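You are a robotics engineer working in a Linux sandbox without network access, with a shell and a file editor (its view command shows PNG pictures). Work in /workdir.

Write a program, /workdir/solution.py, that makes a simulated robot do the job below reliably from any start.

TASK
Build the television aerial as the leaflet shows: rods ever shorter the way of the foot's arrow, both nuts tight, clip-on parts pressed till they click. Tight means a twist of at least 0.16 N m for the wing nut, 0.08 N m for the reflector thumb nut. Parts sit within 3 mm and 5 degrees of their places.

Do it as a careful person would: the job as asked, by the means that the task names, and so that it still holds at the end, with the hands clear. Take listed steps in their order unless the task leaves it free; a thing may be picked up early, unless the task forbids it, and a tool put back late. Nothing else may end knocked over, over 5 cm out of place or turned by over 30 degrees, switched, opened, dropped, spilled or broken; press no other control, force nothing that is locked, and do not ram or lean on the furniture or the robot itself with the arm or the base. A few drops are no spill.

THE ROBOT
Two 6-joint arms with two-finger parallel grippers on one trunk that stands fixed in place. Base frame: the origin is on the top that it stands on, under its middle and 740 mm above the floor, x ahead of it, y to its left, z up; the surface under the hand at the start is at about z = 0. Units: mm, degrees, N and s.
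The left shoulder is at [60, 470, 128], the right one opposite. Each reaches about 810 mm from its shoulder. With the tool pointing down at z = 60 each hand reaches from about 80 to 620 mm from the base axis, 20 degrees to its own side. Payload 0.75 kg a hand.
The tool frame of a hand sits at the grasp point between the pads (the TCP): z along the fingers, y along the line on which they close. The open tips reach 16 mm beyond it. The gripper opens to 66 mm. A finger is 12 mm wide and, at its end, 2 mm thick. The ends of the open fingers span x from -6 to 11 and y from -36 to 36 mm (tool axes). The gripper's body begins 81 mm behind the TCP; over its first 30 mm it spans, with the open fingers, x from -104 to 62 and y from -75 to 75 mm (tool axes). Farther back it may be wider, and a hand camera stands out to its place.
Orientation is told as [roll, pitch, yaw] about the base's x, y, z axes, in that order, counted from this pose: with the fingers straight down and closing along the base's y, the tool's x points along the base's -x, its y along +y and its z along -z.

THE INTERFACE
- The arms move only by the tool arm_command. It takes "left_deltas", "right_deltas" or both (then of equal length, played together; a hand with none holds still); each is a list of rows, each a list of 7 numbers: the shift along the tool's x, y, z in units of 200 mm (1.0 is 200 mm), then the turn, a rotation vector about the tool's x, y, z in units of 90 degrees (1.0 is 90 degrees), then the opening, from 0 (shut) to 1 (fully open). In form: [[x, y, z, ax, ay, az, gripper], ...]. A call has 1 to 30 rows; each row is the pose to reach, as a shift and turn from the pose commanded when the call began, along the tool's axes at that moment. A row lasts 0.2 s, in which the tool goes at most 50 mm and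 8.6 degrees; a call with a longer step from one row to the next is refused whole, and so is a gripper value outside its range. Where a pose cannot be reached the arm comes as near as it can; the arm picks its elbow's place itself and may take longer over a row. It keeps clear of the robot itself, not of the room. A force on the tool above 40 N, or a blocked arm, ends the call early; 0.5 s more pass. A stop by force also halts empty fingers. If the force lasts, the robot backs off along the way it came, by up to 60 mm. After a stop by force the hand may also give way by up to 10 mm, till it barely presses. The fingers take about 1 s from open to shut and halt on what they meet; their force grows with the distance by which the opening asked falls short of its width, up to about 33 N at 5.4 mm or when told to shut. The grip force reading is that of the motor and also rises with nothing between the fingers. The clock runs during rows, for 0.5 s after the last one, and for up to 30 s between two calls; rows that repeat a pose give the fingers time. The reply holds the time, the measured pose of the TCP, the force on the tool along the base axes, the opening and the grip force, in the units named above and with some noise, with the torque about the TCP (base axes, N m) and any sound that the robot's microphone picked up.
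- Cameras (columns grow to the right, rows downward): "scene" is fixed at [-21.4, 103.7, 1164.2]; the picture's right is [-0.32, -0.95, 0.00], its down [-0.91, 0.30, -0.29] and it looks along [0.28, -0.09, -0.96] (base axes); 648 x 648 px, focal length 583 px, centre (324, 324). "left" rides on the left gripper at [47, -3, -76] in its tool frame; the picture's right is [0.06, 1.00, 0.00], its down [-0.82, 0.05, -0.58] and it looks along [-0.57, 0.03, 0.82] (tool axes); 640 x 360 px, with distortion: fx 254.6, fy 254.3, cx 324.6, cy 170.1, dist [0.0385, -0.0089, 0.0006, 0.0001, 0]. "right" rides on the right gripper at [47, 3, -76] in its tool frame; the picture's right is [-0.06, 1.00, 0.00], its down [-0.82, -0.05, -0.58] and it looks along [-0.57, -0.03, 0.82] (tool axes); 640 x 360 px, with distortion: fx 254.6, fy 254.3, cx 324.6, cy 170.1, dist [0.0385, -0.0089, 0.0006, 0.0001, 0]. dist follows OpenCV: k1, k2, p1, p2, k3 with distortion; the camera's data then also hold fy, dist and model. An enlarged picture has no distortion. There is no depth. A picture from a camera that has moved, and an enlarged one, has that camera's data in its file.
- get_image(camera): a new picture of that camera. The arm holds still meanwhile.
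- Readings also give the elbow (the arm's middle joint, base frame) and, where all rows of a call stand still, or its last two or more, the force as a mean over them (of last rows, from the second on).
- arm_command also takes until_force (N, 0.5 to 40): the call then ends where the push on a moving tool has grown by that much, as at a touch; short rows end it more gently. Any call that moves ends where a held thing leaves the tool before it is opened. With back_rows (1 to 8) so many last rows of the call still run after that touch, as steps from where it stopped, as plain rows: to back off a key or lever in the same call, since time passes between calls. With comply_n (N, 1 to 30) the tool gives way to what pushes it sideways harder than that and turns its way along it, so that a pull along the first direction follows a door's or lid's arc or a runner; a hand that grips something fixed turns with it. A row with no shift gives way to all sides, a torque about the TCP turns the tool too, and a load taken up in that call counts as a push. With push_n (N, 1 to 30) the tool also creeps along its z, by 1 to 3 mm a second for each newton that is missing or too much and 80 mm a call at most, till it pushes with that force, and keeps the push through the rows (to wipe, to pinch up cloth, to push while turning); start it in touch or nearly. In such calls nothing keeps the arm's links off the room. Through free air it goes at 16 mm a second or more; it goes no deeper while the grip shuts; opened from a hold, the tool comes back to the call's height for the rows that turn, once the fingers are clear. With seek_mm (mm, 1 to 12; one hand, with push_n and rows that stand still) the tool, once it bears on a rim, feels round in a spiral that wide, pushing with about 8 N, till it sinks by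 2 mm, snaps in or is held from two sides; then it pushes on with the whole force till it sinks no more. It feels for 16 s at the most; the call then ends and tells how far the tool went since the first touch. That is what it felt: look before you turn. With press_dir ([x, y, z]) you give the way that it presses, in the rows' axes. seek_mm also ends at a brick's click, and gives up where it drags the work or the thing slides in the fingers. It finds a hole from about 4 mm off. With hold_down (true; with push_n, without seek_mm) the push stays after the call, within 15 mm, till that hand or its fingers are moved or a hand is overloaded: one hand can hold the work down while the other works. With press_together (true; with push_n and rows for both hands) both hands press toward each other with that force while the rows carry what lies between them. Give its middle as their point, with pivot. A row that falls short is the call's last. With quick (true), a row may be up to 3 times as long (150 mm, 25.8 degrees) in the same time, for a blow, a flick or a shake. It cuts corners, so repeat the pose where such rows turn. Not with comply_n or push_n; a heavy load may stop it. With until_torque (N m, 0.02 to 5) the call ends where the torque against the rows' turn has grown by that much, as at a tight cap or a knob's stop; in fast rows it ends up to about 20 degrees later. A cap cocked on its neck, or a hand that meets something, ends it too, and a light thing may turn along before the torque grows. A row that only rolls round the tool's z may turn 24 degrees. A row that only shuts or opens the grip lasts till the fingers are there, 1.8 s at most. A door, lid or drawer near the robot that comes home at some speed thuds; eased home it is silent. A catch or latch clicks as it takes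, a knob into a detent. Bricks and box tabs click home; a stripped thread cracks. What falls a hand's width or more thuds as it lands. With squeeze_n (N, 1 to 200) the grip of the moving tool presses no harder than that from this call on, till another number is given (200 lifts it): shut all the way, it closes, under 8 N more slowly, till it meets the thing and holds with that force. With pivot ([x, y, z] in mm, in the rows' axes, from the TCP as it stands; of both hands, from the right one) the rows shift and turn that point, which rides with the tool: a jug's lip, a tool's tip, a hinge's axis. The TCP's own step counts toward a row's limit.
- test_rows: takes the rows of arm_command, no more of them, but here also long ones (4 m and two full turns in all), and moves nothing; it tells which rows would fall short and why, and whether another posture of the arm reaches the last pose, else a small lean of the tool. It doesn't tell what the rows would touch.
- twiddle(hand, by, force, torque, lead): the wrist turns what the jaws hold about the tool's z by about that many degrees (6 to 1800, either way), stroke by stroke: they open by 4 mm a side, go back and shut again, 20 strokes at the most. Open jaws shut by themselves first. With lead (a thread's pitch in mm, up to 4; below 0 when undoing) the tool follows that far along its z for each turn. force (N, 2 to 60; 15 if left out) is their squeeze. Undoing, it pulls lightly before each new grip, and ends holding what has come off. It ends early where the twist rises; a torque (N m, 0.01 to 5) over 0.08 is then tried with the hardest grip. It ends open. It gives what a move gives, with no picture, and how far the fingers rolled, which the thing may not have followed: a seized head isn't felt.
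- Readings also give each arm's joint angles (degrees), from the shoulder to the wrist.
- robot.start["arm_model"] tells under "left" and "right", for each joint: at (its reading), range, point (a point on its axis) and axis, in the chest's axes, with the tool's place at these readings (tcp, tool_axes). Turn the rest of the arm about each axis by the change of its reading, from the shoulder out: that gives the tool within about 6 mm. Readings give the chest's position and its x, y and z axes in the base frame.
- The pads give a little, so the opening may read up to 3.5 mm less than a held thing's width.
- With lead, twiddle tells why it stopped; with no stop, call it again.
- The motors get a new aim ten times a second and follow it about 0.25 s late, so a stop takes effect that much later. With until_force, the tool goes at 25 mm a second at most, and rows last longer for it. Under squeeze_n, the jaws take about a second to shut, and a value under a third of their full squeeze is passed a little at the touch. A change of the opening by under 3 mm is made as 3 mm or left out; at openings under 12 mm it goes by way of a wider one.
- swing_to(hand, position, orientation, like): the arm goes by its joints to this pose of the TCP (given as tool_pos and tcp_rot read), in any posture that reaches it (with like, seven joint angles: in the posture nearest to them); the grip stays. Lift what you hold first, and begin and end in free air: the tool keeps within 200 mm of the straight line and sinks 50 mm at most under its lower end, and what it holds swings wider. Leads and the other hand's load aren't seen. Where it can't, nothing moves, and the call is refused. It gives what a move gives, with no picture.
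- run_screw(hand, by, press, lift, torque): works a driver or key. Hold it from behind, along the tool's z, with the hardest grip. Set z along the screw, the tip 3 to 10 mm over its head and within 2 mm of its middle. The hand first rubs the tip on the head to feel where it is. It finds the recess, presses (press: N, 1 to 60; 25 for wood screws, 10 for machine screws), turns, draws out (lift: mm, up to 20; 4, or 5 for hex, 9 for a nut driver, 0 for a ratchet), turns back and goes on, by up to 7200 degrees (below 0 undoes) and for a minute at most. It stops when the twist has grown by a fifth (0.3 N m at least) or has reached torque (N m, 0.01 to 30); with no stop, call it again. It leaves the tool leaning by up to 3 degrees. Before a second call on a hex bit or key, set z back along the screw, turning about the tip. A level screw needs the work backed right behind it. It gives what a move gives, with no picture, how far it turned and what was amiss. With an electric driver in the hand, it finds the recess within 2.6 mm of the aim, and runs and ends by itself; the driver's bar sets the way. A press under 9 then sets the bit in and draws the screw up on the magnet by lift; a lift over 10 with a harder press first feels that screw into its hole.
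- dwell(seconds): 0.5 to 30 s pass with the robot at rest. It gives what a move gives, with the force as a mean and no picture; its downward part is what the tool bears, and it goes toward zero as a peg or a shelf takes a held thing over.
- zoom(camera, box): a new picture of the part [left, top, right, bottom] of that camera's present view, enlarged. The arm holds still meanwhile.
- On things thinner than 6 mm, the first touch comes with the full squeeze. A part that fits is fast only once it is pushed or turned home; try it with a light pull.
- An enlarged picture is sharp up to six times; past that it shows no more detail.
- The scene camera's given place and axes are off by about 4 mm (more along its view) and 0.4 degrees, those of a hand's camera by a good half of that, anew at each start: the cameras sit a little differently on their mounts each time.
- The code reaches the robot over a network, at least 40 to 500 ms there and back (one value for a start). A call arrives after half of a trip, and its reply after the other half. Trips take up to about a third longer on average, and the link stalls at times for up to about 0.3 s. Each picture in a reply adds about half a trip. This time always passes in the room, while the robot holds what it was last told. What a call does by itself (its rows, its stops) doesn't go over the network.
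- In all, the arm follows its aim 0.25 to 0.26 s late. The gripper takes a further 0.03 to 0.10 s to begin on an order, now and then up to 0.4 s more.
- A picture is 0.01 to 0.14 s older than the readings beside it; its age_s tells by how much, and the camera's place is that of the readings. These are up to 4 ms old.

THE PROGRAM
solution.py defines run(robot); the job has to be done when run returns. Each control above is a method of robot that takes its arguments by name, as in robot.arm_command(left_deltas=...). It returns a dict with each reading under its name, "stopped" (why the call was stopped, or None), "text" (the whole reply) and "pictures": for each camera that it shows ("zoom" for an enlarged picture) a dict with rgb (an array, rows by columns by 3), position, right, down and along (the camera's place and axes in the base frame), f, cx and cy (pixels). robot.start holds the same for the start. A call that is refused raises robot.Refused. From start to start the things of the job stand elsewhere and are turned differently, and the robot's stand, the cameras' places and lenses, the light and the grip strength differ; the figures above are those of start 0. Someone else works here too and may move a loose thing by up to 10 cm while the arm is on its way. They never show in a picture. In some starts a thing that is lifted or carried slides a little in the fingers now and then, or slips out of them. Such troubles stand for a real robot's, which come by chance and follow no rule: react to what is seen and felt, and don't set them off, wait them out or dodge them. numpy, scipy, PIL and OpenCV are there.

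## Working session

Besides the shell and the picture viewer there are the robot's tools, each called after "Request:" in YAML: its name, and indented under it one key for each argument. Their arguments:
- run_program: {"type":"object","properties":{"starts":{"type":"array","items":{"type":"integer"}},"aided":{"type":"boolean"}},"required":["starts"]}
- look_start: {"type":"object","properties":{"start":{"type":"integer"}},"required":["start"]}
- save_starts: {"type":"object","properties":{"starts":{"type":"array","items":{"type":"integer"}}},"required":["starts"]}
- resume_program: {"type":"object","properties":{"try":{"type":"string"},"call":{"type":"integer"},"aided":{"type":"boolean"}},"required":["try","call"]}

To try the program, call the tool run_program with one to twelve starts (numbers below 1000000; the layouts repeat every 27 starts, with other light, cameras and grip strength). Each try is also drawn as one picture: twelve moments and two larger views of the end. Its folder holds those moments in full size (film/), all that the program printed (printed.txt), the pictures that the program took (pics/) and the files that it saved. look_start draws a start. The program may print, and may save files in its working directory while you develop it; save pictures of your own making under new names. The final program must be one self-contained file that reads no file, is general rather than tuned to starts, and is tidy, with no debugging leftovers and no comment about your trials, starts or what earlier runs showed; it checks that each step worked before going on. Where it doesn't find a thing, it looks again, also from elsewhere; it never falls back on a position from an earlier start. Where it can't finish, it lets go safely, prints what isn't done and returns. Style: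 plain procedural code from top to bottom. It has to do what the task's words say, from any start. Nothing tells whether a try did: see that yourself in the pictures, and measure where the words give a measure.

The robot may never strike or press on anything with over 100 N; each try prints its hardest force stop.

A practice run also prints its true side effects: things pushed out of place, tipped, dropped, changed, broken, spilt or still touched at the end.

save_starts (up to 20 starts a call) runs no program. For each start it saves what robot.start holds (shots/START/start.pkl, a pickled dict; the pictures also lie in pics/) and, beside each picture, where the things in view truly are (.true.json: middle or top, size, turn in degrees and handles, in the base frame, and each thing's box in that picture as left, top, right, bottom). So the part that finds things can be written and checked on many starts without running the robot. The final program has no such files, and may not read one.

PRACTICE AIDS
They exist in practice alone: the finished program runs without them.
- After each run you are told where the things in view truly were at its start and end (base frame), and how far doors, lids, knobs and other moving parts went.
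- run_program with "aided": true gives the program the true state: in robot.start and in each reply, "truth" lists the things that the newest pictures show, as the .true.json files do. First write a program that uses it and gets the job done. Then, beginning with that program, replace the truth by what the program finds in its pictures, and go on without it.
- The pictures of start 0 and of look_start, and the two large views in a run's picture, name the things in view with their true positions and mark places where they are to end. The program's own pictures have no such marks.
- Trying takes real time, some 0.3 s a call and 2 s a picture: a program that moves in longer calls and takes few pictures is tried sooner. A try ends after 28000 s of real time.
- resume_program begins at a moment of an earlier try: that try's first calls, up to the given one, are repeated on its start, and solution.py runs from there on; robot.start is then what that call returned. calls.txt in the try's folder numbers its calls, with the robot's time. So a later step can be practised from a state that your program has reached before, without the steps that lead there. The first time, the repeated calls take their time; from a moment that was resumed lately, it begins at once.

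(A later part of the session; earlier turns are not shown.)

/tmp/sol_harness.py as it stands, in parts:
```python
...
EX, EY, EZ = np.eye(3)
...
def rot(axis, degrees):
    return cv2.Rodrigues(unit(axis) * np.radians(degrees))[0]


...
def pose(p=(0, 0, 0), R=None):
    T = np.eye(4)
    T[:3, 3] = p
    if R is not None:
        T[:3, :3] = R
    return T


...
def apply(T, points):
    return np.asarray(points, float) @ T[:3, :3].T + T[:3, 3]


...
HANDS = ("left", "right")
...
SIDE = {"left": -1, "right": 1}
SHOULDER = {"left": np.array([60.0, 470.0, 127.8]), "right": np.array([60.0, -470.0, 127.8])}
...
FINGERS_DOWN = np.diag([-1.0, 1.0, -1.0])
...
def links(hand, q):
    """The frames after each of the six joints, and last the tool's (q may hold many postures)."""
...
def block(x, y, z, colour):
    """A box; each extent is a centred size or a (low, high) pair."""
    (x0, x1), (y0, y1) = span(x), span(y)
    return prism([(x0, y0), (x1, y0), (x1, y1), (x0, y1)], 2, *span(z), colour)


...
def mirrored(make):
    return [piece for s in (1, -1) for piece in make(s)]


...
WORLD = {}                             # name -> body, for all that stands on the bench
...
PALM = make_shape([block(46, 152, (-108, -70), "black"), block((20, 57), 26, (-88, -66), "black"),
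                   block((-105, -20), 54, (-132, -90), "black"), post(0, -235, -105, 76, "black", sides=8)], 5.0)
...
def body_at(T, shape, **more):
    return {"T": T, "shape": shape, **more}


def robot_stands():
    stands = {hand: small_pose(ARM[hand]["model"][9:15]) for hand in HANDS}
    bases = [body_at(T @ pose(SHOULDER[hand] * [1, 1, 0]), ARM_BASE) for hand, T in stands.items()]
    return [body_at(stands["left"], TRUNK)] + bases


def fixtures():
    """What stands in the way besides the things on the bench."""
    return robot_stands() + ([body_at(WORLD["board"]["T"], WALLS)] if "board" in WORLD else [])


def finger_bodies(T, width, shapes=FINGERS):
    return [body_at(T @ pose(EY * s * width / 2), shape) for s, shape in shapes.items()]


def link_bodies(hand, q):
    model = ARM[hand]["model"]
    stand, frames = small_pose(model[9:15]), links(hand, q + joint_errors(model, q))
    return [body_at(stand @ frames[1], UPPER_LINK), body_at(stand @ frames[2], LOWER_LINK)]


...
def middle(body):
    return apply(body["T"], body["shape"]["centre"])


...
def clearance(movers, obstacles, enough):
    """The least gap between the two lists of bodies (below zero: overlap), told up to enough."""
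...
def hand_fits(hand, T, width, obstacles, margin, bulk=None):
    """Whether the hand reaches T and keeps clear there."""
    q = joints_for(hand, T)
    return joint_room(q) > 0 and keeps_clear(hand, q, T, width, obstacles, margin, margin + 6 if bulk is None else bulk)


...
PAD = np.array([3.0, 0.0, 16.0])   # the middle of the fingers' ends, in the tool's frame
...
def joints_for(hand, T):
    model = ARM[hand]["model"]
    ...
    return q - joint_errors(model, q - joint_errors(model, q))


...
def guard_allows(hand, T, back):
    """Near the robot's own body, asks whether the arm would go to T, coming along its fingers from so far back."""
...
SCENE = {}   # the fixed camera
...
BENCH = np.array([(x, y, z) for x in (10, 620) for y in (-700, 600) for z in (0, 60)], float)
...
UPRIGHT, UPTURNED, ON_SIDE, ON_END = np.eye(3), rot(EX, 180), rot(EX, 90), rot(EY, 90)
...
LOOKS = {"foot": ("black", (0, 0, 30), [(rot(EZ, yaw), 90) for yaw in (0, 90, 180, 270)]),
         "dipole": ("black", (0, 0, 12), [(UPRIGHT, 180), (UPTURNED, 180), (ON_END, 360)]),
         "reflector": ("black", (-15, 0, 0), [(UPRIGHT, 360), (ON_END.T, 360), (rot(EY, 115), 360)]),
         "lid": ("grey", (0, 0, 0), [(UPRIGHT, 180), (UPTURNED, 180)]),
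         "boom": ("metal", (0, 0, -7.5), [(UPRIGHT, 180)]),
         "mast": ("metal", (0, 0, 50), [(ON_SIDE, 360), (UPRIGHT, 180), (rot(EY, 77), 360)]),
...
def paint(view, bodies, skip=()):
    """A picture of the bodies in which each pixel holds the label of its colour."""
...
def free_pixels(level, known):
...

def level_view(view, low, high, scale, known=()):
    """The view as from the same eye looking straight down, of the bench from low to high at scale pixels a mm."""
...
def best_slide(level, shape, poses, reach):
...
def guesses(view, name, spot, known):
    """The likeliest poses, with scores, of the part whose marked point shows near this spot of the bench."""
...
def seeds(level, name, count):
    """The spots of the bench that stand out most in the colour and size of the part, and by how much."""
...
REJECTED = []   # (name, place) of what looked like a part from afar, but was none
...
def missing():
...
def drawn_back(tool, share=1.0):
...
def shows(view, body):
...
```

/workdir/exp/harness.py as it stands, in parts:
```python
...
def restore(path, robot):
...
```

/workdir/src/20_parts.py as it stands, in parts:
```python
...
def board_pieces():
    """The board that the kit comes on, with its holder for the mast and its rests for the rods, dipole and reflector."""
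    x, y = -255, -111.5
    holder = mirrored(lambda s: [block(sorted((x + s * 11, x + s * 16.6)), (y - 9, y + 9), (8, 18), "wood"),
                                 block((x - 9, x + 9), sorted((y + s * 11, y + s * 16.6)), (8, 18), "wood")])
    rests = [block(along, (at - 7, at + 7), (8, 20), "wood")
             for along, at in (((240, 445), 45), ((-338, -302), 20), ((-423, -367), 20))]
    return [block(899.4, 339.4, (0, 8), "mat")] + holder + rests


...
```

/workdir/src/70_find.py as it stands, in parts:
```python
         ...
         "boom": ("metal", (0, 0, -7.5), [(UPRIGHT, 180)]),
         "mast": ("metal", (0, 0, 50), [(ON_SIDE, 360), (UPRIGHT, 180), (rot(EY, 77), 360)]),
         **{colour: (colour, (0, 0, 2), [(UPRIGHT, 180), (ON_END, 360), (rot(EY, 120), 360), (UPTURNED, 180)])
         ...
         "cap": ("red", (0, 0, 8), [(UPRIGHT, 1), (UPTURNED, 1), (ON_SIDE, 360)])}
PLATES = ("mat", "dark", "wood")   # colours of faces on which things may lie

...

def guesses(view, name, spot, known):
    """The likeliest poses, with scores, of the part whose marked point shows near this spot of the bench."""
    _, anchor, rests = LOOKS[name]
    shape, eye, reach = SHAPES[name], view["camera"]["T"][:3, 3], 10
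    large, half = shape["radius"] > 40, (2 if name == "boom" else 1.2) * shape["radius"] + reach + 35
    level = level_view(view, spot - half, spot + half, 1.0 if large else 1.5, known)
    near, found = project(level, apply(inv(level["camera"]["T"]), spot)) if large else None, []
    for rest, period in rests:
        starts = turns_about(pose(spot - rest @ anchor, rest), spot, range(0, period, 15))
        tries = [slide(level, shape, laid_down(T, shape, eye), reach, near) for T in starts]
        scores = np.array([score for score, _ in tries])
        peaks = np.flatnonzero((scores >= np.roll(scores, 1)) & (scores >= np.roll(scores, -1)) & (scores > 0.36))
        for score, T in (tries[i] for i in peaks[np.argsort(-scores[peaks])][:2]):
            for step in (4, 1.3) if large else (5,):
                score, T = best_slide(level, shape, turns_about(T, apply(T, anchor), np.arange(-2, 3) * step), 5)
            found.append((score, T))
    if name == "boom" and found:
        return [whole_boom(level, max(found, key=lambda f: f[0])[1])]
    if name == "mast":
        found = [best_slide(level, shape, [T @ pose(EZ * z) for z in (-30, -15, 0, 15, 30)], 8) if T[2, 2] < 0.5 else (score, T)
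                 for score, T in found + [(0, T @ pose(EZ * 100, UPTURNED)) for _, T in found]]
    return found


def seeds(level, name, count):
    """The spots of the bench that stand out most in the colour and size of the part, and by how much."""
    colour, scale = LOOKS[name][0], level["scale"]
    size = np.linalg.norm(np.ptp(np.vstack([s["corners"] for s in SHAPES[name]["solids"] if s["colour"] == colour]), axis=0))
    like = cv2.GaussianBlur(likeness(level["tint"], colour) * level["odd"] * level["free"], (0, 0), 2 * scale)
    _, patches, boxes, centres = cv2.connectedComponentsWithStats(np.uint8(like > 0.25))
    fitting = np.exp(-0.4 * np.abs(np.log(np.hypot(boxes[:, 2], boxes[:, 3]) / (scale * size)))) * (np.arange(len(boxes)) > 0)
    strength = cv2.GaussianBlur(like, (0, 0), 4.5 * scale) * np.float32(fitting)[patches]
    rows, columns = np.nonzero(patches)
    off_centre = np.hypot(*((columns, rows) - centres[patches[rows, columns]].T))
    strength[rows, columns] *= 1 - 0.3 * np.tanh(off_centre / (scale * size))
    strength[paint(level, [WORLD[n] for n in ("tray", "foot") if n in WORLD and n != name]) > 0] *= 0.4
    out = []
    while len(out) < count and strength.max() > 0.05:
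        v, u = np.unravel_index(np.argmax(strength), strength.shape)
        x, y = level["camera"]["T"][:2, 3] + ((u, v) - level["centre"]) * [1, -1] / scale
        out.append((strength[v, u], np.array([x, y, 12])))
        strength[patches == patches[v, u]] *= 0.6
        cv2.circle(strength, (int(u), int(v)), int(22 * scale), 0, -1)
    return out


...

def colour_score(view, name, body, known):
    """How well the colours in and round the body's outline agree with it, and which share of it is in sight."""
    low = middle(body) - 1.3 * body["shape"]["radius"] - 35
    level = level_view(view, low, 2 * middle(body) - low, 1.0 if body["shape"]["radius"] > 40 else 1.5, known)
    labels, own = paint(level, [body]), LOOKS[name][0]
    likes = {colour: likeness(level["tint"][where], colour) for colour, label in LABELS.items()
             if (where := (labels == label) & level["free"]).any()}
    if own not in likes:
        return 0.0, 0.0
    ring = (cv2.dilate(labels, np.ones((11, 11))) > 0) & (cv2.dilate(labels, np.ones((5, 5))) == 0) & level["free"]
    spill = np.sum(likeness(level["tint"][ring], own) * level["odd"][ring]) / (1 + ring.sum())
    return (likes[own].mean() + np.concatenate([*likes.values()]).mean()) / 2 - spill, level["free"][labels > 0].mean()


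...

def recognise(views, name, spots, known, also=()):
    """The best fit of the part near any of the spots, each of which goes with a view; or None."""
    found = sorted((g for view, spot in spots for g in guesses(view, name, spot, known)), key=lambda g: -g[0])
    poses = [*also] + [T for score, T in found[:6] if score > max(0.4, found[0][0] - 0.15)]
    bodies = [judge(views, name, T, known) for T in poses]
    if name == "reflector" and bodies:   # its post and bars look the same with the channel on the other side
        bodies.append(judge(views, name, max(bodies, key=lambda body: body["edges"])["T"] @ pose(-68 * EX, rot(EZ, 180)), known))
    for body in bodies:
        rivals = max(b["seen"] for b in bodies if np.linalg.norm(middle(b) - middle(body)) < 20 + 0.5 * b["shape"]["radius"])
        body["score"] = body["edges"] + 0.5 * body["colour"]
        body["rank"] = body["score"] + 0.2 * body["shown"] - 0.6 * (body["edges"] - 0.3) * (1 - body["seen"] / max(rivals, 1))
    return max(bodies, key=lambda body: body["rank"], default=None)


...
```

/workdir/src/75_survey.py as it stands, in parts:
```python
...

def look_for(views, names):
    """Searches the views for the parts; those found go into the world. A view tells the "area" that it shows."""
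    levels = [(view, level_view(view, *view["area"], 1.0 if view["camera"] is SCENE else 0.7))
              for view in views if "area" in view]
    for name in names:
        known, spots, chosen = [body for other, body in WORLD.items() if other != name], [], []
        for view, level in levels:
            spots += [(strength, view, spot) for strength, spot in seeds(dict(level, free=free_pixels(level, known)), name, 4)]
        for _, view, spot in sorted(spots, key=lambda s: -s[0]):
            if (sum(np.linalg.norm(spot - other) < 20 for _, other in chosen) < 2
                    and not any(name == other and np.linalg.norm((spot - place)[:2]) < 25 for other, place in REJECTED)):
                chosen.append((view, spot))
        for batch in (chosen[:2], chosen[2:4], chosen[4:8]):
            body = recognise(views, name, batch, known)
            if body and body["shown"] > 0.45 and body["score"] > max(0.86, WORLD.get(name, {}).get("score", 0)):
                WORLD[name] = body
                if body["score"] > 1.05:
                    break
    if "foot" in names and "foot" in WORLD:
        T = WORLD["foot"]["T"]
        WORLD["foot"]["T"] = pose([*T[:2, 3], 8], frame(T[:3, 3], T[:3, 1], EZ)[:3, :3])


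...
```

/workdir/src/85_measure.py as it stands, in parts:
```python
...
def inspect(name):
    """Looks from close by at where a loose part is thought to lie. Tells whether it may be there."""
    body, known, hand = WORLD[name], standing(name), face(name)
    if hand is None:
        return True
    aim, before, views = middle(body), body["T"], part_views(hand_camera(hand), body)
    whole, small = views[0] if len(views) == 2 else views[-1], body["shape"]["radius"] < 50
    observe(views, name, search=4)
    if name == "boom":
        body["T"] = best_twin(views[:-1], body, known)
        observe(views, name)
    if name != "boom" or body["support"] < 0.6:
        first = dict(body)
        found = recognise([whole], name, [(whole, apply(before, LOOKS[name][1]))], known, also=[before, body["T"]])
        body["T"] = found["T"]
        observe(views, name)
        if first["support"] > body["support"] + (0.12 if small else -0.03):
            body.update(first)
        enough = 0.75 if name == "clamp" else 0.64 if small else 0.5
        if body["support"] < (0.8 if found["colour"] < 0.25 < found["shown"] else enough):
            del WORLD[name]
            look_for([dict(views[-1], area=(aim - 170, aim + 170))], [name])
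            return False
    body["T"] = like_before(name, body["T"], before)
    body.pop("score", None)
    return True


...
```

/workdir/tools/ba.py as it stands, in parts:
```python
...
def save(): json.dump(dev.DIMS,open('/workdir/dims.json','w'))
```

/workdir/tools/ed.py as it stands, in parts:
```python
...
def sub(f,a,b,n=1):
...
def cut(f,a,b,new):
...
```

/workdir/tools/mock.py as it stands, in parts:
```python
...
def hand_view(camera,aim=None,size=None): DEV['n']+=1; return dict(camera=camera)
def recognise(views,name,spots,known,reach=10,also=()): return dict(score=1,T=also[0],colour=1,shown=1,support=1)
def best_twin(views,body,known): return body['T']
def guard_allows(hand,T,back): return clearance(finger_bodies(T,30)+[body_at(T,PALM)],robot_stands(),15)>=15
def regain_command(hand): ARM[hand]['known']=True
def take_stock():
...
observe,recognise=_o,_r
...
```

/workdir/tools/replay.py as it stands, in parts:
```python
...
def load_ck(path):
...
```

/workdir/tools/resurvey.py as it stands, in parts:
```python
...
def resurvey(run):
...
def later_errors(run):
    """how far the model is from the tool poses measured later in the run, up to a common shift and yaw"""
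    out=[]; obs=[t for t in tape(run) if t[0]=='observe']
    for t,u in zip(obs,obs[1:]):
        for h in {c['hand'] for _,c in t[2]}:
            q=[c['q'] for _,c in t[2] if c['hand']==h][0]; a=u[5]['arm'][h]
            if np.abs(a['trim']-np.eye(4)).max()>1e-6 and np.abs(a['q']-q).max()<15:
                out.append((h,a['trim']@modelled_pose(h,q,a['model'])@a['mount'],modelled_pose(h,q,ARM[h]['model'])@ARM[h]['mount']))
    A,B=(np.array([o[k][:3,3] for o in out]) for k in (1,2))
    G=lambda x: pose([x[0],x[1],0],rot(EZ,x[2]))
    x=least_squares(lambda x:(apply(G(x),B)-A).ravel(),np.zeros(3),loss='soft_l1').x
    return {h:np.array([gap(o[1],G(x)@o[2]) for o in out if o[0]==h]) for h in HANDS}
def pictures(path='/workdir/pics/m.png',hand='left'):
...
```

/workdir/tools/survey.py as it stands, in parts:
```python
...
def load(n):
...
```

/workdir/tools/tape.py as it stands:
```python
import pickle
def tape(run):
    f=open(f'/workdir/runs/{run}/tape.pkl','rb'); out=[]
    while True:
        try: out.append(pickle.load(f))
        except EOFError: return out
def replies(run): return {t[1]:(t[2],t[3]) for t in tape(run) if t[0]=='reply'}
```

View /workdir/pics/m.png

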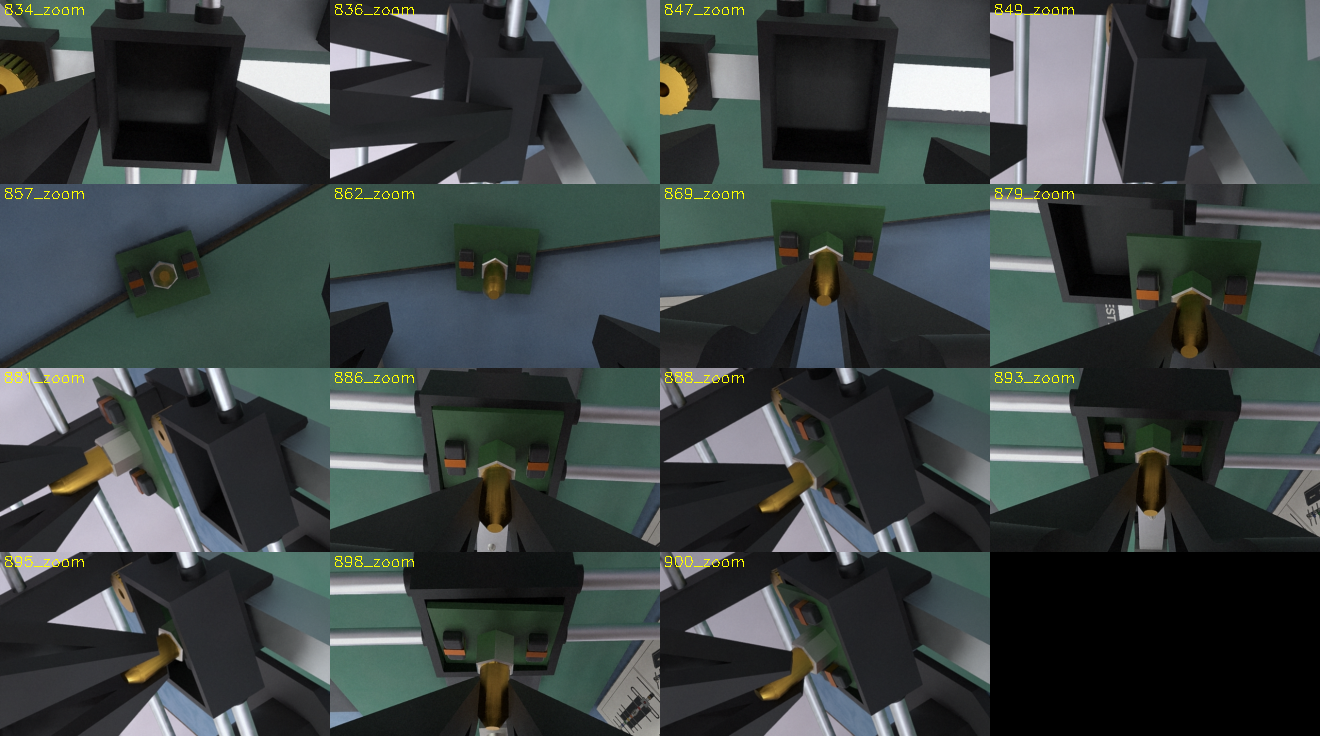

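```bash
cd /workdir && python - <<'E'
import json,numpy as np,cv2
D={}
for n in range(27):
    seen={}
    for k in (n,n+27,n+54,n+81,n+108,n+135,n+162):
      for c in ('scene','left','right'):
        try: t=json.load(open(f'/workdir/shots/{k}/pics/000_{c}.true.json'))
        except Exception: continue
        t=t if isinstance(t,list) else t.get('things',t)
        for x in (t if isinstance(t,list) else t.values()): seen.setdefault(x['name'],x)
    D[n]=seen
names=sorted({k for s in D.values() for k in s}); print(names)
Y0={}
for n,s in D.items():
    y=s['aerial boom']['centre'][1] if 'aerial boom' in s else None
    Y0[n]=min((-170,-70,30,130),key=lambda v:abs(v-y)) if y is not None else None
print(Y0)
for k in names:
    if 'rod' in k and 'red' not in k: continue
    print(k,' '.join('%d,%d,%d/%d'%(s[k]['centre'][0],s[k]['centre'][1]-Y0[n],s[k]['centre'][2],s[k].get('tilt',0)) for n,s in D.items() if k in s and 'centre' in s[k]))
print('rods off rest',[(n,k.split()[0],s[k]['centre'][0],s[k]['centre'][1]-Y0[n],s[k]['centre'][2],s[k].get('tilt',0),s[k]['yaw']) for n,s in D.items() for k in s if 'rod' in k and (abs(s[k]['centre'][0]-385)>2 or s[k]['centre'][2]!=21)])
E
```

```text
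['aerial boom', 'aerial foot', 'aerial mast', 'balun board', 'blue aerial rod', 'boom clamp', 'dipole loop', 'green aerial rod', 'grey dipole lid', 'kit board', 'orange aerial rod', 'red aerial rod', 'red dust cap', 'reflector grid', 'reflector thumb nut', 'white aerial rod', 'white lead plug', 'wing nut', 'yellow aerial rod', 'yellow cloth']
{0: -70, 1: 30, 2: -70, 3: 30, 4: 30, 5: -70, 6: -70, 7: -170, 8: 130, 9: -70, 10: -170, 11: -170, 12: 30, 13: 30, 14: -70, 15: 130, 16: -70, 17: 30, 18: -70, 19: 30, 20: 130, 21: 130, 22: -70, 23: 30, 24: 30, 25: 30, 26: -70}
aerial boom 103,-7,12/0 205,-10,20/0 151,26,8/90 205,-10,20/0 180,-32,20/0 205,-10,20/0 205,-10,20/0 233,48,20/0 242,-38,20/0 205,-10,20/0 137,42,17/5 132,-40,17/6 205,-10,20/0 218,-13,20/0 205,-10,20/0 197,79,20/0 172,36,20/0 205,-10,20/0 228,-22,20/0 205,-10,20/0 205,-10,20/0 205,-10,20/0 186,-28,20/0 205,-10,20/0 205,-10,20/0 205,-10,20/0 182,18,20/0
aerial foot 365,0,28/0 365,0,28/0 365,100,28/0 365,-100,28/0 365,0,28/0 365,0,28/0 365,0,28/0
aerial mast 151,382,15/87 168,277,18/83 146,376,16/96 180,274,19/89 143,288,15/96 194,331,19/89 132,267,16/85 202,462,19/89 151,174,16/86 205,341,19/89 174,511,18/90 182,313,19/89 121,234,14/95 139,252,15/87 149,307,16/84 206,205,19/89 127,365,14/87 177,250,18/90 139,254,14/88 151,258,16/97 217,223,19/89 194,251,19/89 146,331,15/87 124,266,11/89 149,260,16/84 225,255,69/0 188,334,19/89
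balun board 400,355,24/0 400,255,24/0 448,334,24/0 380,235,24/0 520,320,21/15 408,240,24/0 405,238,24/0 415,345,24/0 370,148,24/0 523,252,21/14 271,414,24/0 474,235,24/0 412,235,24/0 445,461,21/18 519,257,21/16 400,155,24/0 523,444,21/15 428,261,24/0 383,264,24/0 436,221,24/0 517,294,22/24 407,237,24/0 377,253,24/0 459,256,24/0 362,237,24/0 400,255,24/0 400,355,24/0
boom clamp 158,-274,10/17 113,-323,6/0 94,-212,6/0 266,-458,9/24 123,-257,6/0 81,-270,6/0 260,-253,14/0 135,-138,6/0 229,-324,14/0 193,-459,9/24 231,-264,6/0 123,-474,6/0 246,-459,11/18 163,-265,9/24 220,-457,11/22 60,-313,6/0 141,-248,6/0 91,-212,6/0 250,-270,14/0 128,-216,6/0 18,-293,6/0 160,-211,11/18 203,-465,9/24 103,-236,6/0 47,-229,6/0 76,-303,6/0 285,-369,9/16
dipole loop 360,420,26/0 360,320,26/0 360,420,26/0 360,320,26/0 360,320,26/0 360,320,26/0 360,320,26/0 387,415,26/0 360,220,26/0 360,320,26/0 360,520,26/0 360,320,26/0 360,320,26/0 360,320,26/0 360,320,26/0 360,220,26/0 360,420,26/0 360,320,26/0 360,320,26/0 360,320,26/0 360,320,26/0 360,320,26/0 360,320,26/0 360,320,26/0 360,320,26/0 360,320,26/0 317,442,26/0
grey dipole lid 298,327,13/0 315,255,13/0 315,355,13/0 271,228,13/0 391,255,13/0 315,255,13/0 281,214,13/0 328,330,13/0 315,155,13/0 315,255,13/0 335,442,13/0 274,229,13/0 334,229,13/0 380,237,13/0 326,237,13/0 315,155,13/0 338,328,13/0 315,255,13/0 309,235,13/0 315,255,13/0 340,245,13/0 294,229,13/0 315,255,13/0 365,245,13/0 287,223,13/0 342,247,13/0 323,334,13/0
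kit board 340,0,10/0
red aerial rod 385,-260,21/0 385,-360,21/0 224,-264,15/90 407,-365,15/90 385,-360,21/0 385,-360,21/0 255,-393,15/90 356,-257,15/90 385,-460,21/0 385,-360,21/0 385,-160,21/0 385,-360,21/0 385,-360,21/0 191,-313,15/90 385,-360,21/0 385,-460,21/0 385,-260,21/0 385,-360,21/0 385,-360,21/0 385,-360,21/0 385,-360,21/0 385,-360,21/0 385,-360,21/0 385,-360,21/0 385,-360,21/0 450,-354,15/90 385,-260,21/0
red dust cap 469,377,17/0 508,266,17/0 265,325,17/0 498,324,17/0 481,268,17/0 486,251,17/0 519,340,9/0 545,382,9/0 449,150,17/0 319,466,7/90 456,426,17/0 452,466,7/90 526,299,7/90 491,240,17/0 415,222,17/0 521,263,7/90 498,390,17/0 478,244,17/0 435,275,17/0 488,255,17/0 385,449,17/0 418,470,7/90 508,269,17/0 504,297,17/0 427,272,17/0 434,464,7/90 501,369,17/0
reflector grid 411,526,58/0 388,388,58/0 360,495,58/0 432,428,58/0 473,385,58/0 360,395,58/0 360,395,58/0 360,495,58/0 317,304,58/0 360,395,58/0 315,634,58/0 360,395,58/0 360,395,58/0 360,395,58/0 403,385,58/0 360,295,58/0 360,495,58/0 405,418,58/0 360,395,58/0 453,413,58/0 360,395,58/0 422,379,58/0 360,395,58/0 360,395,58/0 360,395,58/0 319,394,58/0 359,538,58/0
reflector thumb nut 177,-236,15/0 273,-299,15/0 157,-256,7/90 219,-381,15/0 174,-329,15/0 177,-300,15/0 217,-314,15/0 194,-202,15/0 198,-590,7/90 508,-308,15/0 232,-206,15/0 285,-391,15/0 181,-363,15/0 264,-367,15/0 187,-354,15/0 173,-518,15/0 186,-331,15/0 217,-276,15/0 224,-449,15/0 247,-439,15/0 179,-394,15/0 231,-432,15/0 162,-306,8/22 182,-301,15/0 184,-424,15/0 160,-328,7/0 161,-229,7/0
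white lead plug 434,-323,13/90 434,-523,13/90 434,-623,13/90
wing nut 229,-303,15/90 213,-427,15/90 261,-208,15/90 503,-313,15/90 183,-394,15/90 237,-313,15/90 175,-302,15/90 249,-204,15/90 237,-433,15/90 256,-304,15/90 251,-172,15/90 213,-423,15/90 259,-287,15/90 193,-417,15/90 266,-409,15/90 199,-382,15/90 238,-340,15/90 180,-396,15/90 171,-303,15/90 225,-280,15/90 463,-441,15/90 162,-346,7/88 201,-353,15/90 181,-351,15/90 273,-305,15/90 246,-372,15/90 193,-340,15/90
yellow cloth 320,604,20/0
rods off rest [(2, 'red', 224.0, -264.0, 15.0, 90, -5.0), (3, 'red', 407.0, -365.0, 15.0, 90, -3.0), (4, 'white', 252.0, -364.0, 15.0, 90, 177.0), (5, 'orange', 424.0, -255.0, 15.0, 90, -6.0), (5, 'yellow', 491.0, -457.0, 12.0, 119, -87.0), (6, 'red', 255.0, -393.0, 15.0, 90, 172.0), (7, 'red', 356.0, -257.0, 15.0, 90, -5.0), (8, 'yellow', 353.0, -535.0, 15.0, 90, -106.0), (8, 'blue', 163.0, -387.0, 13.0, 121, -173.0), (9, 'yellow', 429.0, -466.0, 13.0, 180, -97.0), (11, 'white', 249.0, -289.0, 15.0, 90, 81.0), (13, 'red', 191.0, -313.0, 15.0, 90, 83.0), (13, 'blue', 472.0, -370.0, 15.0, 90, -96.0), (16, 'white', 357.0, -185.0, 15.0, 90, 177.0), (18, 'white', 410.0, -286.0, 15.0, 90, -2.0), (19, 'green', 61.0, -332.0, 7.0, 90, -66.0), (20, 'yellow', 271.0, -440.0, 15.0, 90, -89.0), (21, 'orange', 351.0, -236.0, 15.0, 90, -65.0), (22, 'orange', 350.0, -248.0, 15.0, 90, -38.0), (22, 'yellow', 323.0, -440.0, 15.0, 90, 64.0), (24, 'orange', 342.0, -224.0, 15.0, 90, -90.0), (24, 'yellow', 334.0, -430.0, 15.0, 90, -7.0), (24, 'white', 467.0, -279.0, 15.0, 90, 92.0), (25, 'red', 450.0, -354.0, 15.0, 90, -33.0), (25, 'orange', 456.0, -249.0, 15.0, 90, 78.0), (25, 'white', 261.0, -274.0, 15.0, 90, -8.0)]
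```

```bash
cd /workdir && python - <<'E'
import glob,pickle,numpy as np
out={}
for f in sorted(glob.glob('/workdir/runs/0*/ck_survey.pkl')):
    if int(f.split('/')[-2][:3])<22: continue
    n=int(f.split('start')[1].split('/')[0])%27
    try: d=pickle.load(open(f,'rb'))
    except Exception: continue
    out[n]=(round(d['world']['board']['T'][1,3]),round(d['world']['leaflet']['T'][1,3]),f.split('/')[-2])
print(sorted(out.items())); import os; print(os.listdir('/workdir/worlds'))
E
python tools/ed.py 2>/dev/null; cat tools/ed.py; cat tools/build.py
```

```text
[(0, (34, 17, '044_start54')), (1, (31, 31, '046_start28')), (2, (35, 17, '046_start29')), (3, (25, 93, '044_start30')), (4, (27, 61, '050_start166')), (5, (-75, -84, '050_start59')), (6, (-76, -63, '044_start60')), (7, (-72, -147, '050_start115')), (8, (31, 55, '046_start35')), (9, (-67, -95, '050_start63')), (10, (29, 50, '046_start37')), (11, (-182, -152, '050_start146')), (12, (31, -27, '046_start39')), (13, (29, 22, '044_start67')), (14, (-74, -89, '050_start176')), (15, (27, 11, '044_start42')), (16, (27, -3, '050_start43')), (17, (35, 43, '050_start98')), (18, (-68, -74, '046_start45')), (19, (39, 29, '046_start46')), (20, (127, 140, '053_start47')), (21, (142, 210, '053_start48')), (25, (33, 57, '053_start52'))]
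['world2.pkl', 'world14.pkl', 'world16.pkl', 'world7.pkl', 'world9.pkl', 'world11.pkl', 'world5.pkl']
import os
def _p(f): return f if os.path.exists(f) else f'/workdir/src/{f}.py'
def sub(f,a,b,n=1):
    f=_p(f); s=open(f).read(); assert a in s,(f,a); open(f,'w').write(s.replace(a,b) if n==0 else s.replace(a,b,n))
def cut(f,a,b,new):
    f=_p(f); s=open(f).read(); i=s.index(a); j=s.index(b,i) if b else len(s); open(f,'w').write(s[:i]+new+s[j:])
"""build.py [extra.py ...]: concatenates src/*.py (dims baked in) and the extra files into solution.py"""
import sys,glob,re,json
D=json.load(open('/workdir/dims.json'))
def bake(m):
    v=round(float(D.get(m.group(1),m.group(2))),1); return str(int(v)) if v==int(v) else str(v)
s=''.join(open(f).read() for f in sorted(glob.glob('/workdir/src/*.py'))+sys.argv[1:])
s=re.sub(r"P\('(\w+)', *(-?[\d.]+)\)",bake,s)
compile(s,'solution.py','exec'); open('/workdir/solution.py','w').write(s); print(len(s.splitlines()),'lines')
```

```bash
cd /workdir && cat > exp/g.py <<'E'
def run(robot):
    restore("/workdir/runs/053_start21/ck_survey.pkl", robot)
    dice, out = np.random.default_rng(1), []
    while len(out) < 900:
        hand = HANDS[len(out) % 2]
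        if len(out) < 700: p = SHOULDER[hand] * [1, 1, 0] + dice.uniform(115, 260) * rot(EZ, SIDE[hand] * dice.uniform(-40, 110)) @ EX
        else: p = dice.uniform(70, 220) * rot(EZ, dice.uniform(-100, 100)) @ EX
        p[2] = dice.uniform(3, 20)
        T = pose(p, rot(rot(EZ, dice.uniform(0, 360)) @ EX, dice.uniform(0, 45)) @ rot(EZ, dice.uniform(0, 360)) @ FINGERS_DOWN) @ pose(-PAD)
        if not hand_fits(hand, T, 30, fixtures(), 0.6, 5) or not hand_fits(hand, drawn_back(T), 30, fixtures(), 4, 5): continue
        c = clearance(finger_bodies(T, 30) + [body_at(T, PALM)], robot_stands(), 90)
        if c >= 90: continue
        out.append((hand, T, c, guard_allows(hand, T, 45)))
    pickle.dump(out, open("guard.pkl", "wb"))
E
python tools/build.py exp/harness.py exp/g.py
```

```text
2904 lines
```

Request:
resume_program:
  try: "053_start21"
  call: 60

```text
start 21: the program ran to its end; ended at 310 s after 900 calls; force stops 0; side effects: none; picture: runs/055_start21/film.png
truly, at the start (base frame, mm): aerial boom middle [205.0, 120.0, 20.0], turned -90.0 degrees; boom clamp middle [160.0, -81.0, 11.0], turned -22.0 degrees; reflector grid middle [422.0, 509.0, 58.0], turned -90.0 degrees; balun board middle [407.0, 367.0, 24.0], turned 18.0 degrees; aerial mast middle [194.0, 381.0, 19.0], turned -13.0 degrees; wing nut middle [162.0, -216.0, 7.0], turned -2.0 degrees; red aerial rod middle [385.0, -230.0, 21.0], turned -90.0 degrees; orange aerial rod middle [351.0, -106.0, 15.0], turned -65.0 degrees; yellow aerial rod middle [385.0, -300.0, 21.0], turned -90.0 degrees; green aerial rod middle [385.0, -195.0, 21.0], turned -90.0 degrees; blue aerial rod middle [385.0, -265.0, 21.0], turned -90.0 degrees; white aerial rod middle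 [385.0, -160.0, 21.0], turned -90.0 degrees; reflector thumb nut middle [231.0, -302.0, 15.0], turned -33.0 degrees; dipole loop middle [360.0, 450.0, 26.0], turned -90.0 degrees; grey dipole lid middle [294.0, 359.0, 13.0], turned -175.0 degrees; red dust cap middle [418.0, 600.0, 7.0], turned 176.0 degrees
truly, at the end (base frame, mm): aerial boom middle [205.0, 120.0, 20.0], turned -90.0 degrees; boom clamp middle [160.0, -81.0, 11.0], turned -22.0 degrees; reflector grid middle [422.0, 509.0, 58.0], turned -90.0 degrees; balun board middle [407.0, 367.0, 24.0], turned 18.0 degrees; aerial mast middle [194.0, 381.0, 19.0], turned -13.0 degrees; wing nut middle [162.0, -216.0, 7.0], turned -2.0 degrees; red aerial rod middle [385.0, -230.0, 21.0], turned -90.0 degrees; orange aerial rod middle [351.0, -106.0, 15.0], turned -65.0 degrees; yellow aerial rod middle [385.0, -300.0, 21.0], turned -90.0 degrees; green aerial rod middle [385.0, -195.0, 21.0], turned -90.0 degrees; blue aerial rod middle [385.0, -265.0, 21.0], turned -90.0 degrees; white aerial rod middle [385.0, -160.0, 21.0], turned -90.0 degrees; reflector thumb nut middle [231.0, -302.0, 15.0], turned -33.0 degrees; dipole loop middle [360.0, 450.0, 26.0], turned -90.0 degrees; grey dipole lid middle [294.0, 359.0, 13.0], turned -175.0 degrees; red dust cap middle [418.0, 600.0, 7.0], turned 176.0 degrees
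```

```bash
cd /workdir && cat > /tmp/a.py <<'E'
import sys; sys.path.insert(0,'/workdir/tools')
from replay import *
load_ck('/workdir/runs/053_start21/ck_survey.pkl')
D=pickle.load(open('/workdir/runs/055_start21/guard.pkl','rb'))
ok=np.array([d[3] for d in D]); c=np.array([d[2] for d in D])
for part,sl in (('base',slice(0,700)),('trunk',slice(700,900))):
    print(part,[(lo,int(((c[sl]>=lo)&(c[sl]<lo+10)).sum()),round(ok[sl][(c[sl]>=lo)&(c[sl]<lo+10)].mean(),2)) for lo in range(0,90,10)])
rows=[]
for hand,T,cc,o in D:
    T8=T@pose(8*EZ); q=joints_for(hand,T8); N=links(hand,q)[-1]
    up,lo=link_bodies(hand,q); palm=body_at(T8,PALM); f=finger_bodies(T8,30)
    rows.append([o,clearance(f,robot_stands(),120),clearance([palm],robot_stands(),120),clearance([palm],[up],120),clearance([palm],[lo],120),np.linalg.norm((T[:2,3]-SHOULDER[hand][:2])),*q])
R=np.array(rows); np.save('/tmp/guardrows.npy',R)
b=R[:700]
for j,nm in enumerate(['fing','palm','palm-up','palm-lo','r','q1','q2','q3','q4','q5','q6'],1):
    edges=np.percentile(b[:,j],range(0,101,10)); print(nm,[(round(edges[i]),round(b[(b[:,j]>=edges[i])&(b[:,j]<=edges[i+1]),0].mean(),2)) for i in range(10)])
E
python /tmp/a.py 2>&1 | sed 's/np.float64//g'
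```

```text
base [(0, 42, (0.05)), (10, 93, (0.24)), (20, 92, (0.59)), (30, 93, (0.94)), (40, 94, (0.99)), (50, 92, (1.0)), (60, 76, (0.99)), (70, 87, (1.0)), (80, 31, (1.0))]
trunk [(0, 16, (0.75)), (10, 34, (0.82)), (20, 41, (0.95)), (30, 32, (1.0)), (40, 26, (1.0)), (50, 22, (1.0)), (60, 14, (1.0)), (70, 11, (1.0)), (80, 4, (1.0))]
fing [(-1, (0.11)), (17, (0.3)), (26, (0.61)), (35, (0.9)), (43, (0.9)), (51, (0.99)), (58, (0.97)), (66, (1.0)), (75, (0.97)), (86, (1.0))]
palm [(1, (0.1)), (15, (0.3)), (21, (0.56)), (31, (0.86)), (38, (0.97)), (46, (0.99)), (52, (1.0)), (59, (0.99)), (66, (1.0)), (74, (1.0))]
palm-up [(38, (0.34)), (59, (0.3)), (68, (0.54)), (75, (0.74)), (80, (0.91)), (85, (0.97)), (93, (0.96)), (101, (1.0)), (110, (0.99)), (120, (1.0))]
palm-lo [(24, (0.66)), (26, (0.73)), (27, (0.73)), (27, (0.83)), (28, (0.9)), (28, (0.86)), (29, (0.64)), (30, (0.74)), (30, (0.76)), (32, (0.91))]
r [(121, (0.16)), (146, (0.37)), (162, (0.67)), (173, (0.87)), (186, (0.87)), (199, (0.94)), (210, (0.96)), (222, (0.99)), (235, (0.97)), (246, (0.96))]
q1 [(-70, (0.74)), (-24, (0.74)), (-8, (0.81)), (7, (0.73)), (24, (0.74)), (37, (0.71)), (50, (0.73)), (64, (0.8)), (78, (0.86)), (95, (0.89))]
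q2 [(-31, (0.34)), (-20, (0.46)), (-16, (0.81)), (-13, (0.77)), (-10, (0.8)), (-8, (0.84)), (-5, (0.9)), (-2, (0.94)), (1, (0.93)), (7, (0.96))]
q3 [(117, (1.0)), (133, (0.97)), (138, (0.97)), (141, (0.97)), (144, (0.94)), (147, (0.83)), (149, (0.7)), (152, (0.61)), (155, (0.44)), (158, (0.31))]
q4 [(-75, (0.76)), (-28, (0.74)), (-17, (0.87)), (-10, (0.8)), (-5, (0.83)), (-1, (0.74)), (2, (0.73)), (7, (0.87)), (13, (0.73)), (26, (0.69))]
q5 [(9, (0.76)), (35, (0.77)), (41, (0.86)), (44, (0.8)), (47, (0.69)), (50, (0.69)), (53, (0.81)), (58, (0.69)), (62, (0.79)), (68, (0.91))]
q6 [(-172, (0.81)), (-122, (0.7)), (-92, (0.64)), (-56, (0.74)), (-22, (0.86)), (12, (0.84)), (38, (0.73)), (63, (0.81)), (96, (0.79)), (131, (0.83))]
```

```bash
cd /workdir && cat > /tmp/p.py <<'E'
import sys; sys.path.insert(0,'/workdir/tools')
from ed import *
sub('20_parts','''    x, y = -255, -111.5
    holder = mirrored(lambda s: [block(sorted((x + s * 11, x + s * 16.6)), (y - 9, y + 9), (8, 18), "wood"),
                                 block((x - 9, x + 9), sorted((y + s * 11, y + s * 16.6)), (8, 18), "wood")])''',
'''    x, y = -255.3, -115.2
    holder = mirrored(lambda s: [block(sorted((x + s * 11, x + s * 16.4)), (y - 9, y + 9), (8, 20), "wood"),
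                                 block((x - 9, x + 9), sorted((y + s * 11, y + s * 16.4)), (8, 20), "wood")])''')
sub('70_find','''"mast": ("metal", (0, 0, 50), [(ON_SIDE, 360), (UPRIGHT, 180), (rot(EY, 77), 360)]),''','''"mast": ("metal", (0, 0, 50), [(ON_SIDE, 360), (rot(EY, 77), 360)]),''')
sub('70_find','''PLATES = (''','''STANDING_MAST = ("black", (0, 0, 99), [(UPRIGHT, 180)])   # its shaft then mirrors the mat, and only its saddle stands out
PLATES = (''')
sub('70_find','''def guesses(view, name, spot, known):
    """The likeliest poses, with scores, of the part whose marked point shows near this spot of the bench."""
    _, anchor, rests = LOOKS[name]
''','''def guesses(view, name, look, spot, known):
    """The likeliest poses, with scores, of the part whose marked point shows near this spot of the bench."""
    _, anchor, rests = look
''')
sub('70_find','''    if name == "mast":
        found = [best_slide(level, shape, [T @ pose(EZ * z) for z in (-30, -15, 0, 15, 30)], 8) if T[2, 2] < 0.5 else (score, T)
                 for score, T in found + [(0, T @ pose(EZ * 100, UPTURNED)) for _, T in found]]
    return found''','''    if look is LOOKS["mast"]:
        return [best_slide(level, shape, [T @ pose(EZ * z) for z in (-30, -15, 0, 15, 30)], 8)
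                for _, found_at in found for T in (found_at, found_at @ pose(EZ * 100, UPTURNED))]
    return found''')
sub('70_find','''def seeds(level, name, count):
    """The spots of the bench that stand out most in the colour and size of the part, and by how much."""
    colour, scale = LOOKS[name][0], level["scale"]
''','''def seeds(level, name, colour, count):
    """The spots of the bench that stand out most in this colour and the size of the part, and by how much."""
    scale = level["scale"]
''')
sub('70_find','''def colour_score(view, name, body, known):''','''def look_of(name, T):
    return STANDING_MAST if name == "mast" and T[2, 2] > 0.7 else LOOKS[name]


def colour_score(view, name, body, known):''')
sub('70_find','''    labels, own = paint(level, [body]), LOOKS[name][0]
''','''    own = look_of(name, body["T"])[0]
    labels = paint(level, [body], {LOOKS[name][0]} - {own})
''')
sub('70_find','''def recognise(views, name, spots, known, also=()):''','''def recognise(views, name, look, spots, known, also=()):''')
sub('70_find','''guesses(view, name, spot, known)), key''','''guesses(view, name, look, spot, known)), key''')
cut('75_survey','def look_for(','    if "foot" in names and','''def likely_spots(levels, name, colour, known):
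    """The spots where the part may be, the likeliest first, each with the view that shows it."""
    spots, chosen = [], []
    for view, level in levels:
        spots += [(*seed, view) for seed in seeds(dict(level, free=free_pixels(level, known)), name, colour, 4)]
    for _, spot, view in sorted(spots, key=lambda s: -s[0]):
        if (sum(np.linalg.norm(spot - other) < 20 for _, other in chosen) < 2
                and not any(name == other and np.linalg.norm((spot - place)[:2]) < 25 for other, place in REJECTED)):
            chosen.append((view, spot))
    return chosen


def look_for(views, names):
    """Searches the views for the parts; those found go into the world. A view tells the "area" that it shows."""
    levels = [(view, level_view(view, *view["area"], 1.0 if view["camera"] is SCENE else 0.7))
              for view in views if "area" in view]
    for name in names:
        known, looks = [body for other, body in WORLD.items() if other != name], [LOOKS[name]] + [STANDING_MAST] * (name == "mast")
        spots = [likely_spots(levels, name, look[0], known) for look in looks]
        for (first, last), (look, chosen) in itertools.product(((0, 2), (2, 4), (4, 8)), zip(looks, spots)):
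            body = recognise(views, name, look, chosen[first:last], known)
            if (body and body["shown"] > 0.45 and body["score"] > max(0.86, WORLD.get(name, {}).get("score", 0))
                    and middle(body)[0] > BENCH[0, 0] - 60):
                WORLD[name] = body
                if body["score"] > 1.05:
                    break
''')
sub('85_measure','''        found = recognise([whole], name, [(whole, apply(before, LOOKS[name][1]))], known, also=[before, body["T"]])''',
'''        found = recognise([whole], name, look, [(whole, apply(before, look[1]))], known, also=[before, body["T"]])''')
sub('85_measure','''        first = dict(body)
''','''        first, look = dict(body), look_of(name, before)
''')
sub('/workdir/tools/mock.py','def recognise(views,name,spots,known,reach=10,also=())','def recognise(views,name,look,spots,known,also=())')
sub('/workdir/tools/mock.py','def guard_allows(hand,T,back): return clearance(finger_bodies(T,30)+[body_at(T,PALM)],robot_stands(),15)>=15',
 'def guard_allows(hand,T,back):\n    m=finger_bodies(T,30)+[body_at(T,PALM)]; s=robot_stands(); return clearance(m,s[:1],15)>=15 and clearance(m,s[1:],29)>=29')
E
python /tmp/p.py && (python tools/resurvey.py 053_start25 053_start21 050_start43 050_start146 > /tmp/o1 2>&1 & python tools/resurvey.py 053_start52 053_start47 050_start59 050_start98 > /tmp/o2 2>&1; wait; cat /tmp/o1 /tmp/o2)
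```

```text
053_start25 l n5 res  1.2 later 1.6 1.8/0.40 | r n5 res  0.7 later 1.6 3.7/0.65 | arrow 2.48/0.98 missing {'mast': 457}
Traceback (most recent call last):
  File "/workdir/tools/resurvey.py", line 72, in <module>
    print(run,*('%s n%d res %4.1f later %.1f %.1f/%.2f |'%(h[0],len(ARM[h]['samples']),residuals(h)[:,0].max(),*np.percentile(e[h][:,0],[50,90]),np.percentile(e[h][:,1],90)) for h in HANDS),'arrow %.2f/%.2f'%tuple(arrow_shows(KEPT['views'],WORLD['foot']['T']@pose(R=rot(EZ,a))) for a in(0,180)),'missing',*missing(),{n:d for n,d in far.items() if d>7} or '',flush=True)
    ~~~~~^^^^^^^^^^^^^^^^^^^^^^^^^^^^^^^^^^^^^^^^^^^^^^^^^^^^^^^^^^^^^^^^^^^^^^^^^^^^^^^^^^^^^^^^^^^^^^^^^^^^^^^^^^^^^^^^^^^^^^^^^^^^^^^^^^^^^^^^^^^^^^^^^^^^^^^^^^^^^^^^^^^^^^^^^^^^^^^^^^^^^^^^^^^^^^^^^^^^^^^^^^^^^^^^^^^^^^^^^^^^^^^^^^^^^^^^^^^^^^^^^^^^^^^^^^^^^^^^^^^^^^^^^^^^^^^^^^^^^^^^^^^^^^^^^^^^^^^^^^^^^^^^^^^^^^^^^^^^^^^^^^^^^^^^^^^^^^^^^^^^^^^^^^^^^^^^^^^^^^^^
  File "/workdir/tools/resurvey.py", line 72, in <genexpr>
    print(run,*('%s n%d res %4.1f later %.1f %.1f/%.2f |'%(h[0],len(ARM[h]['samples']),residuals(h)[:,0].max(),*np.percentile(e[h][:,0],[50,90]),np.percentile(e[h][:,1],90)) for h in HANDS),'arrow %.2f/%.2f'%tuple(arrow_shows(KEPT['views'],WORLD['foot']['T']@pose(R=rot(EZ,a))) for a in(0,180)),'missing',*missing(),{n:d for n,d in far.items() if d>7} or '',flush=True)
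                                                                                                                              ~~~~^^^^^
IndexError: too many indices for array: array is 1-dimensional, but 2 were indexed
053_start52 l n5 res  1.3 later 1.4 2.7/0.49 | r n5 res  0.6 later 1.3 2.4/0.59 | arrow 2.42/0.96 missing 
053_start47 l n5 res  1.0 later 1.2 2.5/0.50 | r n5 res  2.5 later 1.7 2.5/0.56 | arrow 2.44/1.01 missing cap 
050_start59 l n5 res  3.7 later 2.3 4.3/0.97 | r n5 res  2.7 later 1.8 2.8/0.52 | arrow 2.36/1.00 missing 
050_start98 l n5 res  1.1 later 1.7 3.6/0.94 | r n5 res  2.5 later 1.7 2.6/0.69 | arrow 2.48/1.01 missing wing nut 
```

```bash
cd /workdir && python - <<'E'
import sys; sys.path.insert(0,'/workdir/tools')
from ed import *
sub('/workdir/tools/resurvey.py',"for o in out if o[0]==h]) for h in HANDS}","for o in out if o[0]==h] or [(0,0)]) for h in HANDS}")
sub('/workdir/tools/resurvey.py',"'missing',*missing(),","'mast %.2f'%WORLD.get('mast',{}).get('score',0),'%.0fs'%(time.time()-t0),'missing',*missing(),")
E
(python tools/resurvey.py 053_start25 053_start21 050_start43 050_start146 050_start115 > /tmp/o1 2>&1 & python tools/resurvey.py 053_start52 053_start20 053_start48 050_start63 050_start166 > /tmp/o2 2>&1; wait; cat /tmp/o1 /tmp/o2)
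```

```text
053_start25 l n5 res  1.2 later 1.6 1.8/0.40 | r n5 res  0.7 later 1.6 3.7/0.65 | arrow 2.48/0.98 mast 1.14 31s missing {'mast': 457}
053_start21 l n5 res  0.9 later 0.8 2.1/0.88 | r n5 res  2.6 later 0.0 0.0/0.00 | arrow 2.43/1.00 mast 1.06 34s missing 
050_start43 l n5 res  1.7 later 2.1 3.0/0.51 | r n5 res  2.0 later 1.3 2.4/0.49 | arrow 2.38/1.00 mast 0.91 36s missing cap 
050_start146 l n5 res  3.6 later 2.9 6.2/0.65 | r n5 res  1.0 later 1.4 1.8/0.47 | arrow 2.23/0.96 mast 1.10 35s missing 
050_start115 l n5 res  1.2 later 1.6 2.7/0.55 | r n5 res  1.2 later 1.2 2.1/0.62 | arrow 2.32/1.00 mast 1.09 33s missing 
053_start52 l n5 res  1.3 later 1.4 2.7/0.49 | r n5 res  0.6 later 1.3 2.4/0.59 | arrow 2.42/0.96 mast 1.10 28s missing 
053_start20 l n5 res  1.1 later 1.3 2.2/0.44 | r n5 res  1.2 later 1.2 2.6/0.41 | arrow 2.38/1.01 mast 1.12 34s missing 
053_start48 l n5 res  0.8 later 2.3 3.4/1.00 | r n5 res  3.8 later 0.0 0.0/0.00 | arrow 2.36/0.99 mast 1.16 30s missing 
050_start63 l n5 res  1.1 later 1.4 3.9/0.65 | r n5 res  0.6 later 1.3 2.2/0.46 | arrow 2.50/1.00 mast 1.13 27s missing 
050_start166 l n5 res  1.7 later 1.4 2.3/0.51 | r n5 res  1.7 later 1.3 2.4/0.51 | arrow 2.46/1.00 mast 1.15 36s missing 
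```

```bash
cd /workdir && ls && diff -rq src /tmp/src_1830; grep -n "STANDING_MAST" src/* | cut -c1-150; tail -5 solution.py | cut -c1-120
```

```text
cal005.pkl
dims.json
exp
pics
runs
shots
solution.py
src
start0
tools
worlds
Files src/20_parts.py and /tmp/src_1830/20_parts.py differ
Files src/70_find.py and /tmp/src_1830/70_find.py differ
Files src/75_survey.py and /tmp/src_1830/75_survey.py differ
Files src/85_measure.py and /tmp/src_1830/85_measure.py differ
src/70_find.py:34:STANDING_MAST = ("black", (0, 0, 99), [(UPRIGHT, 180)])   # its shaft then mirrors the mat, and only its saddle stands out
src/70_find.py:264:    return STANDING_MAST if name == "mast" and T[2, 2] > 0.7 else LOOKS[name]
src/75_survey.py:25:        known, looks = [body for other, body in WORLD.items() if other != name], [LOOKS[name]] + [STANDING_MAST] * (name == "mast"
        if not hand_fits(hand, T, 30, fixtures(), 0.6, 5) or not hand_fits(hand, drawn_back(T), 30, fixtures(), 4, 5): c
        c = clearance(finger_bodies(T, 30) + [body_at(T, PALM)], robot_stands(), 90)
        if c >= 90: continue
        out.append((hand, T, c, guard_allows(hand, T, 45)))
    pickle.dump(out, open("guard.pkl", "wb"))
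```

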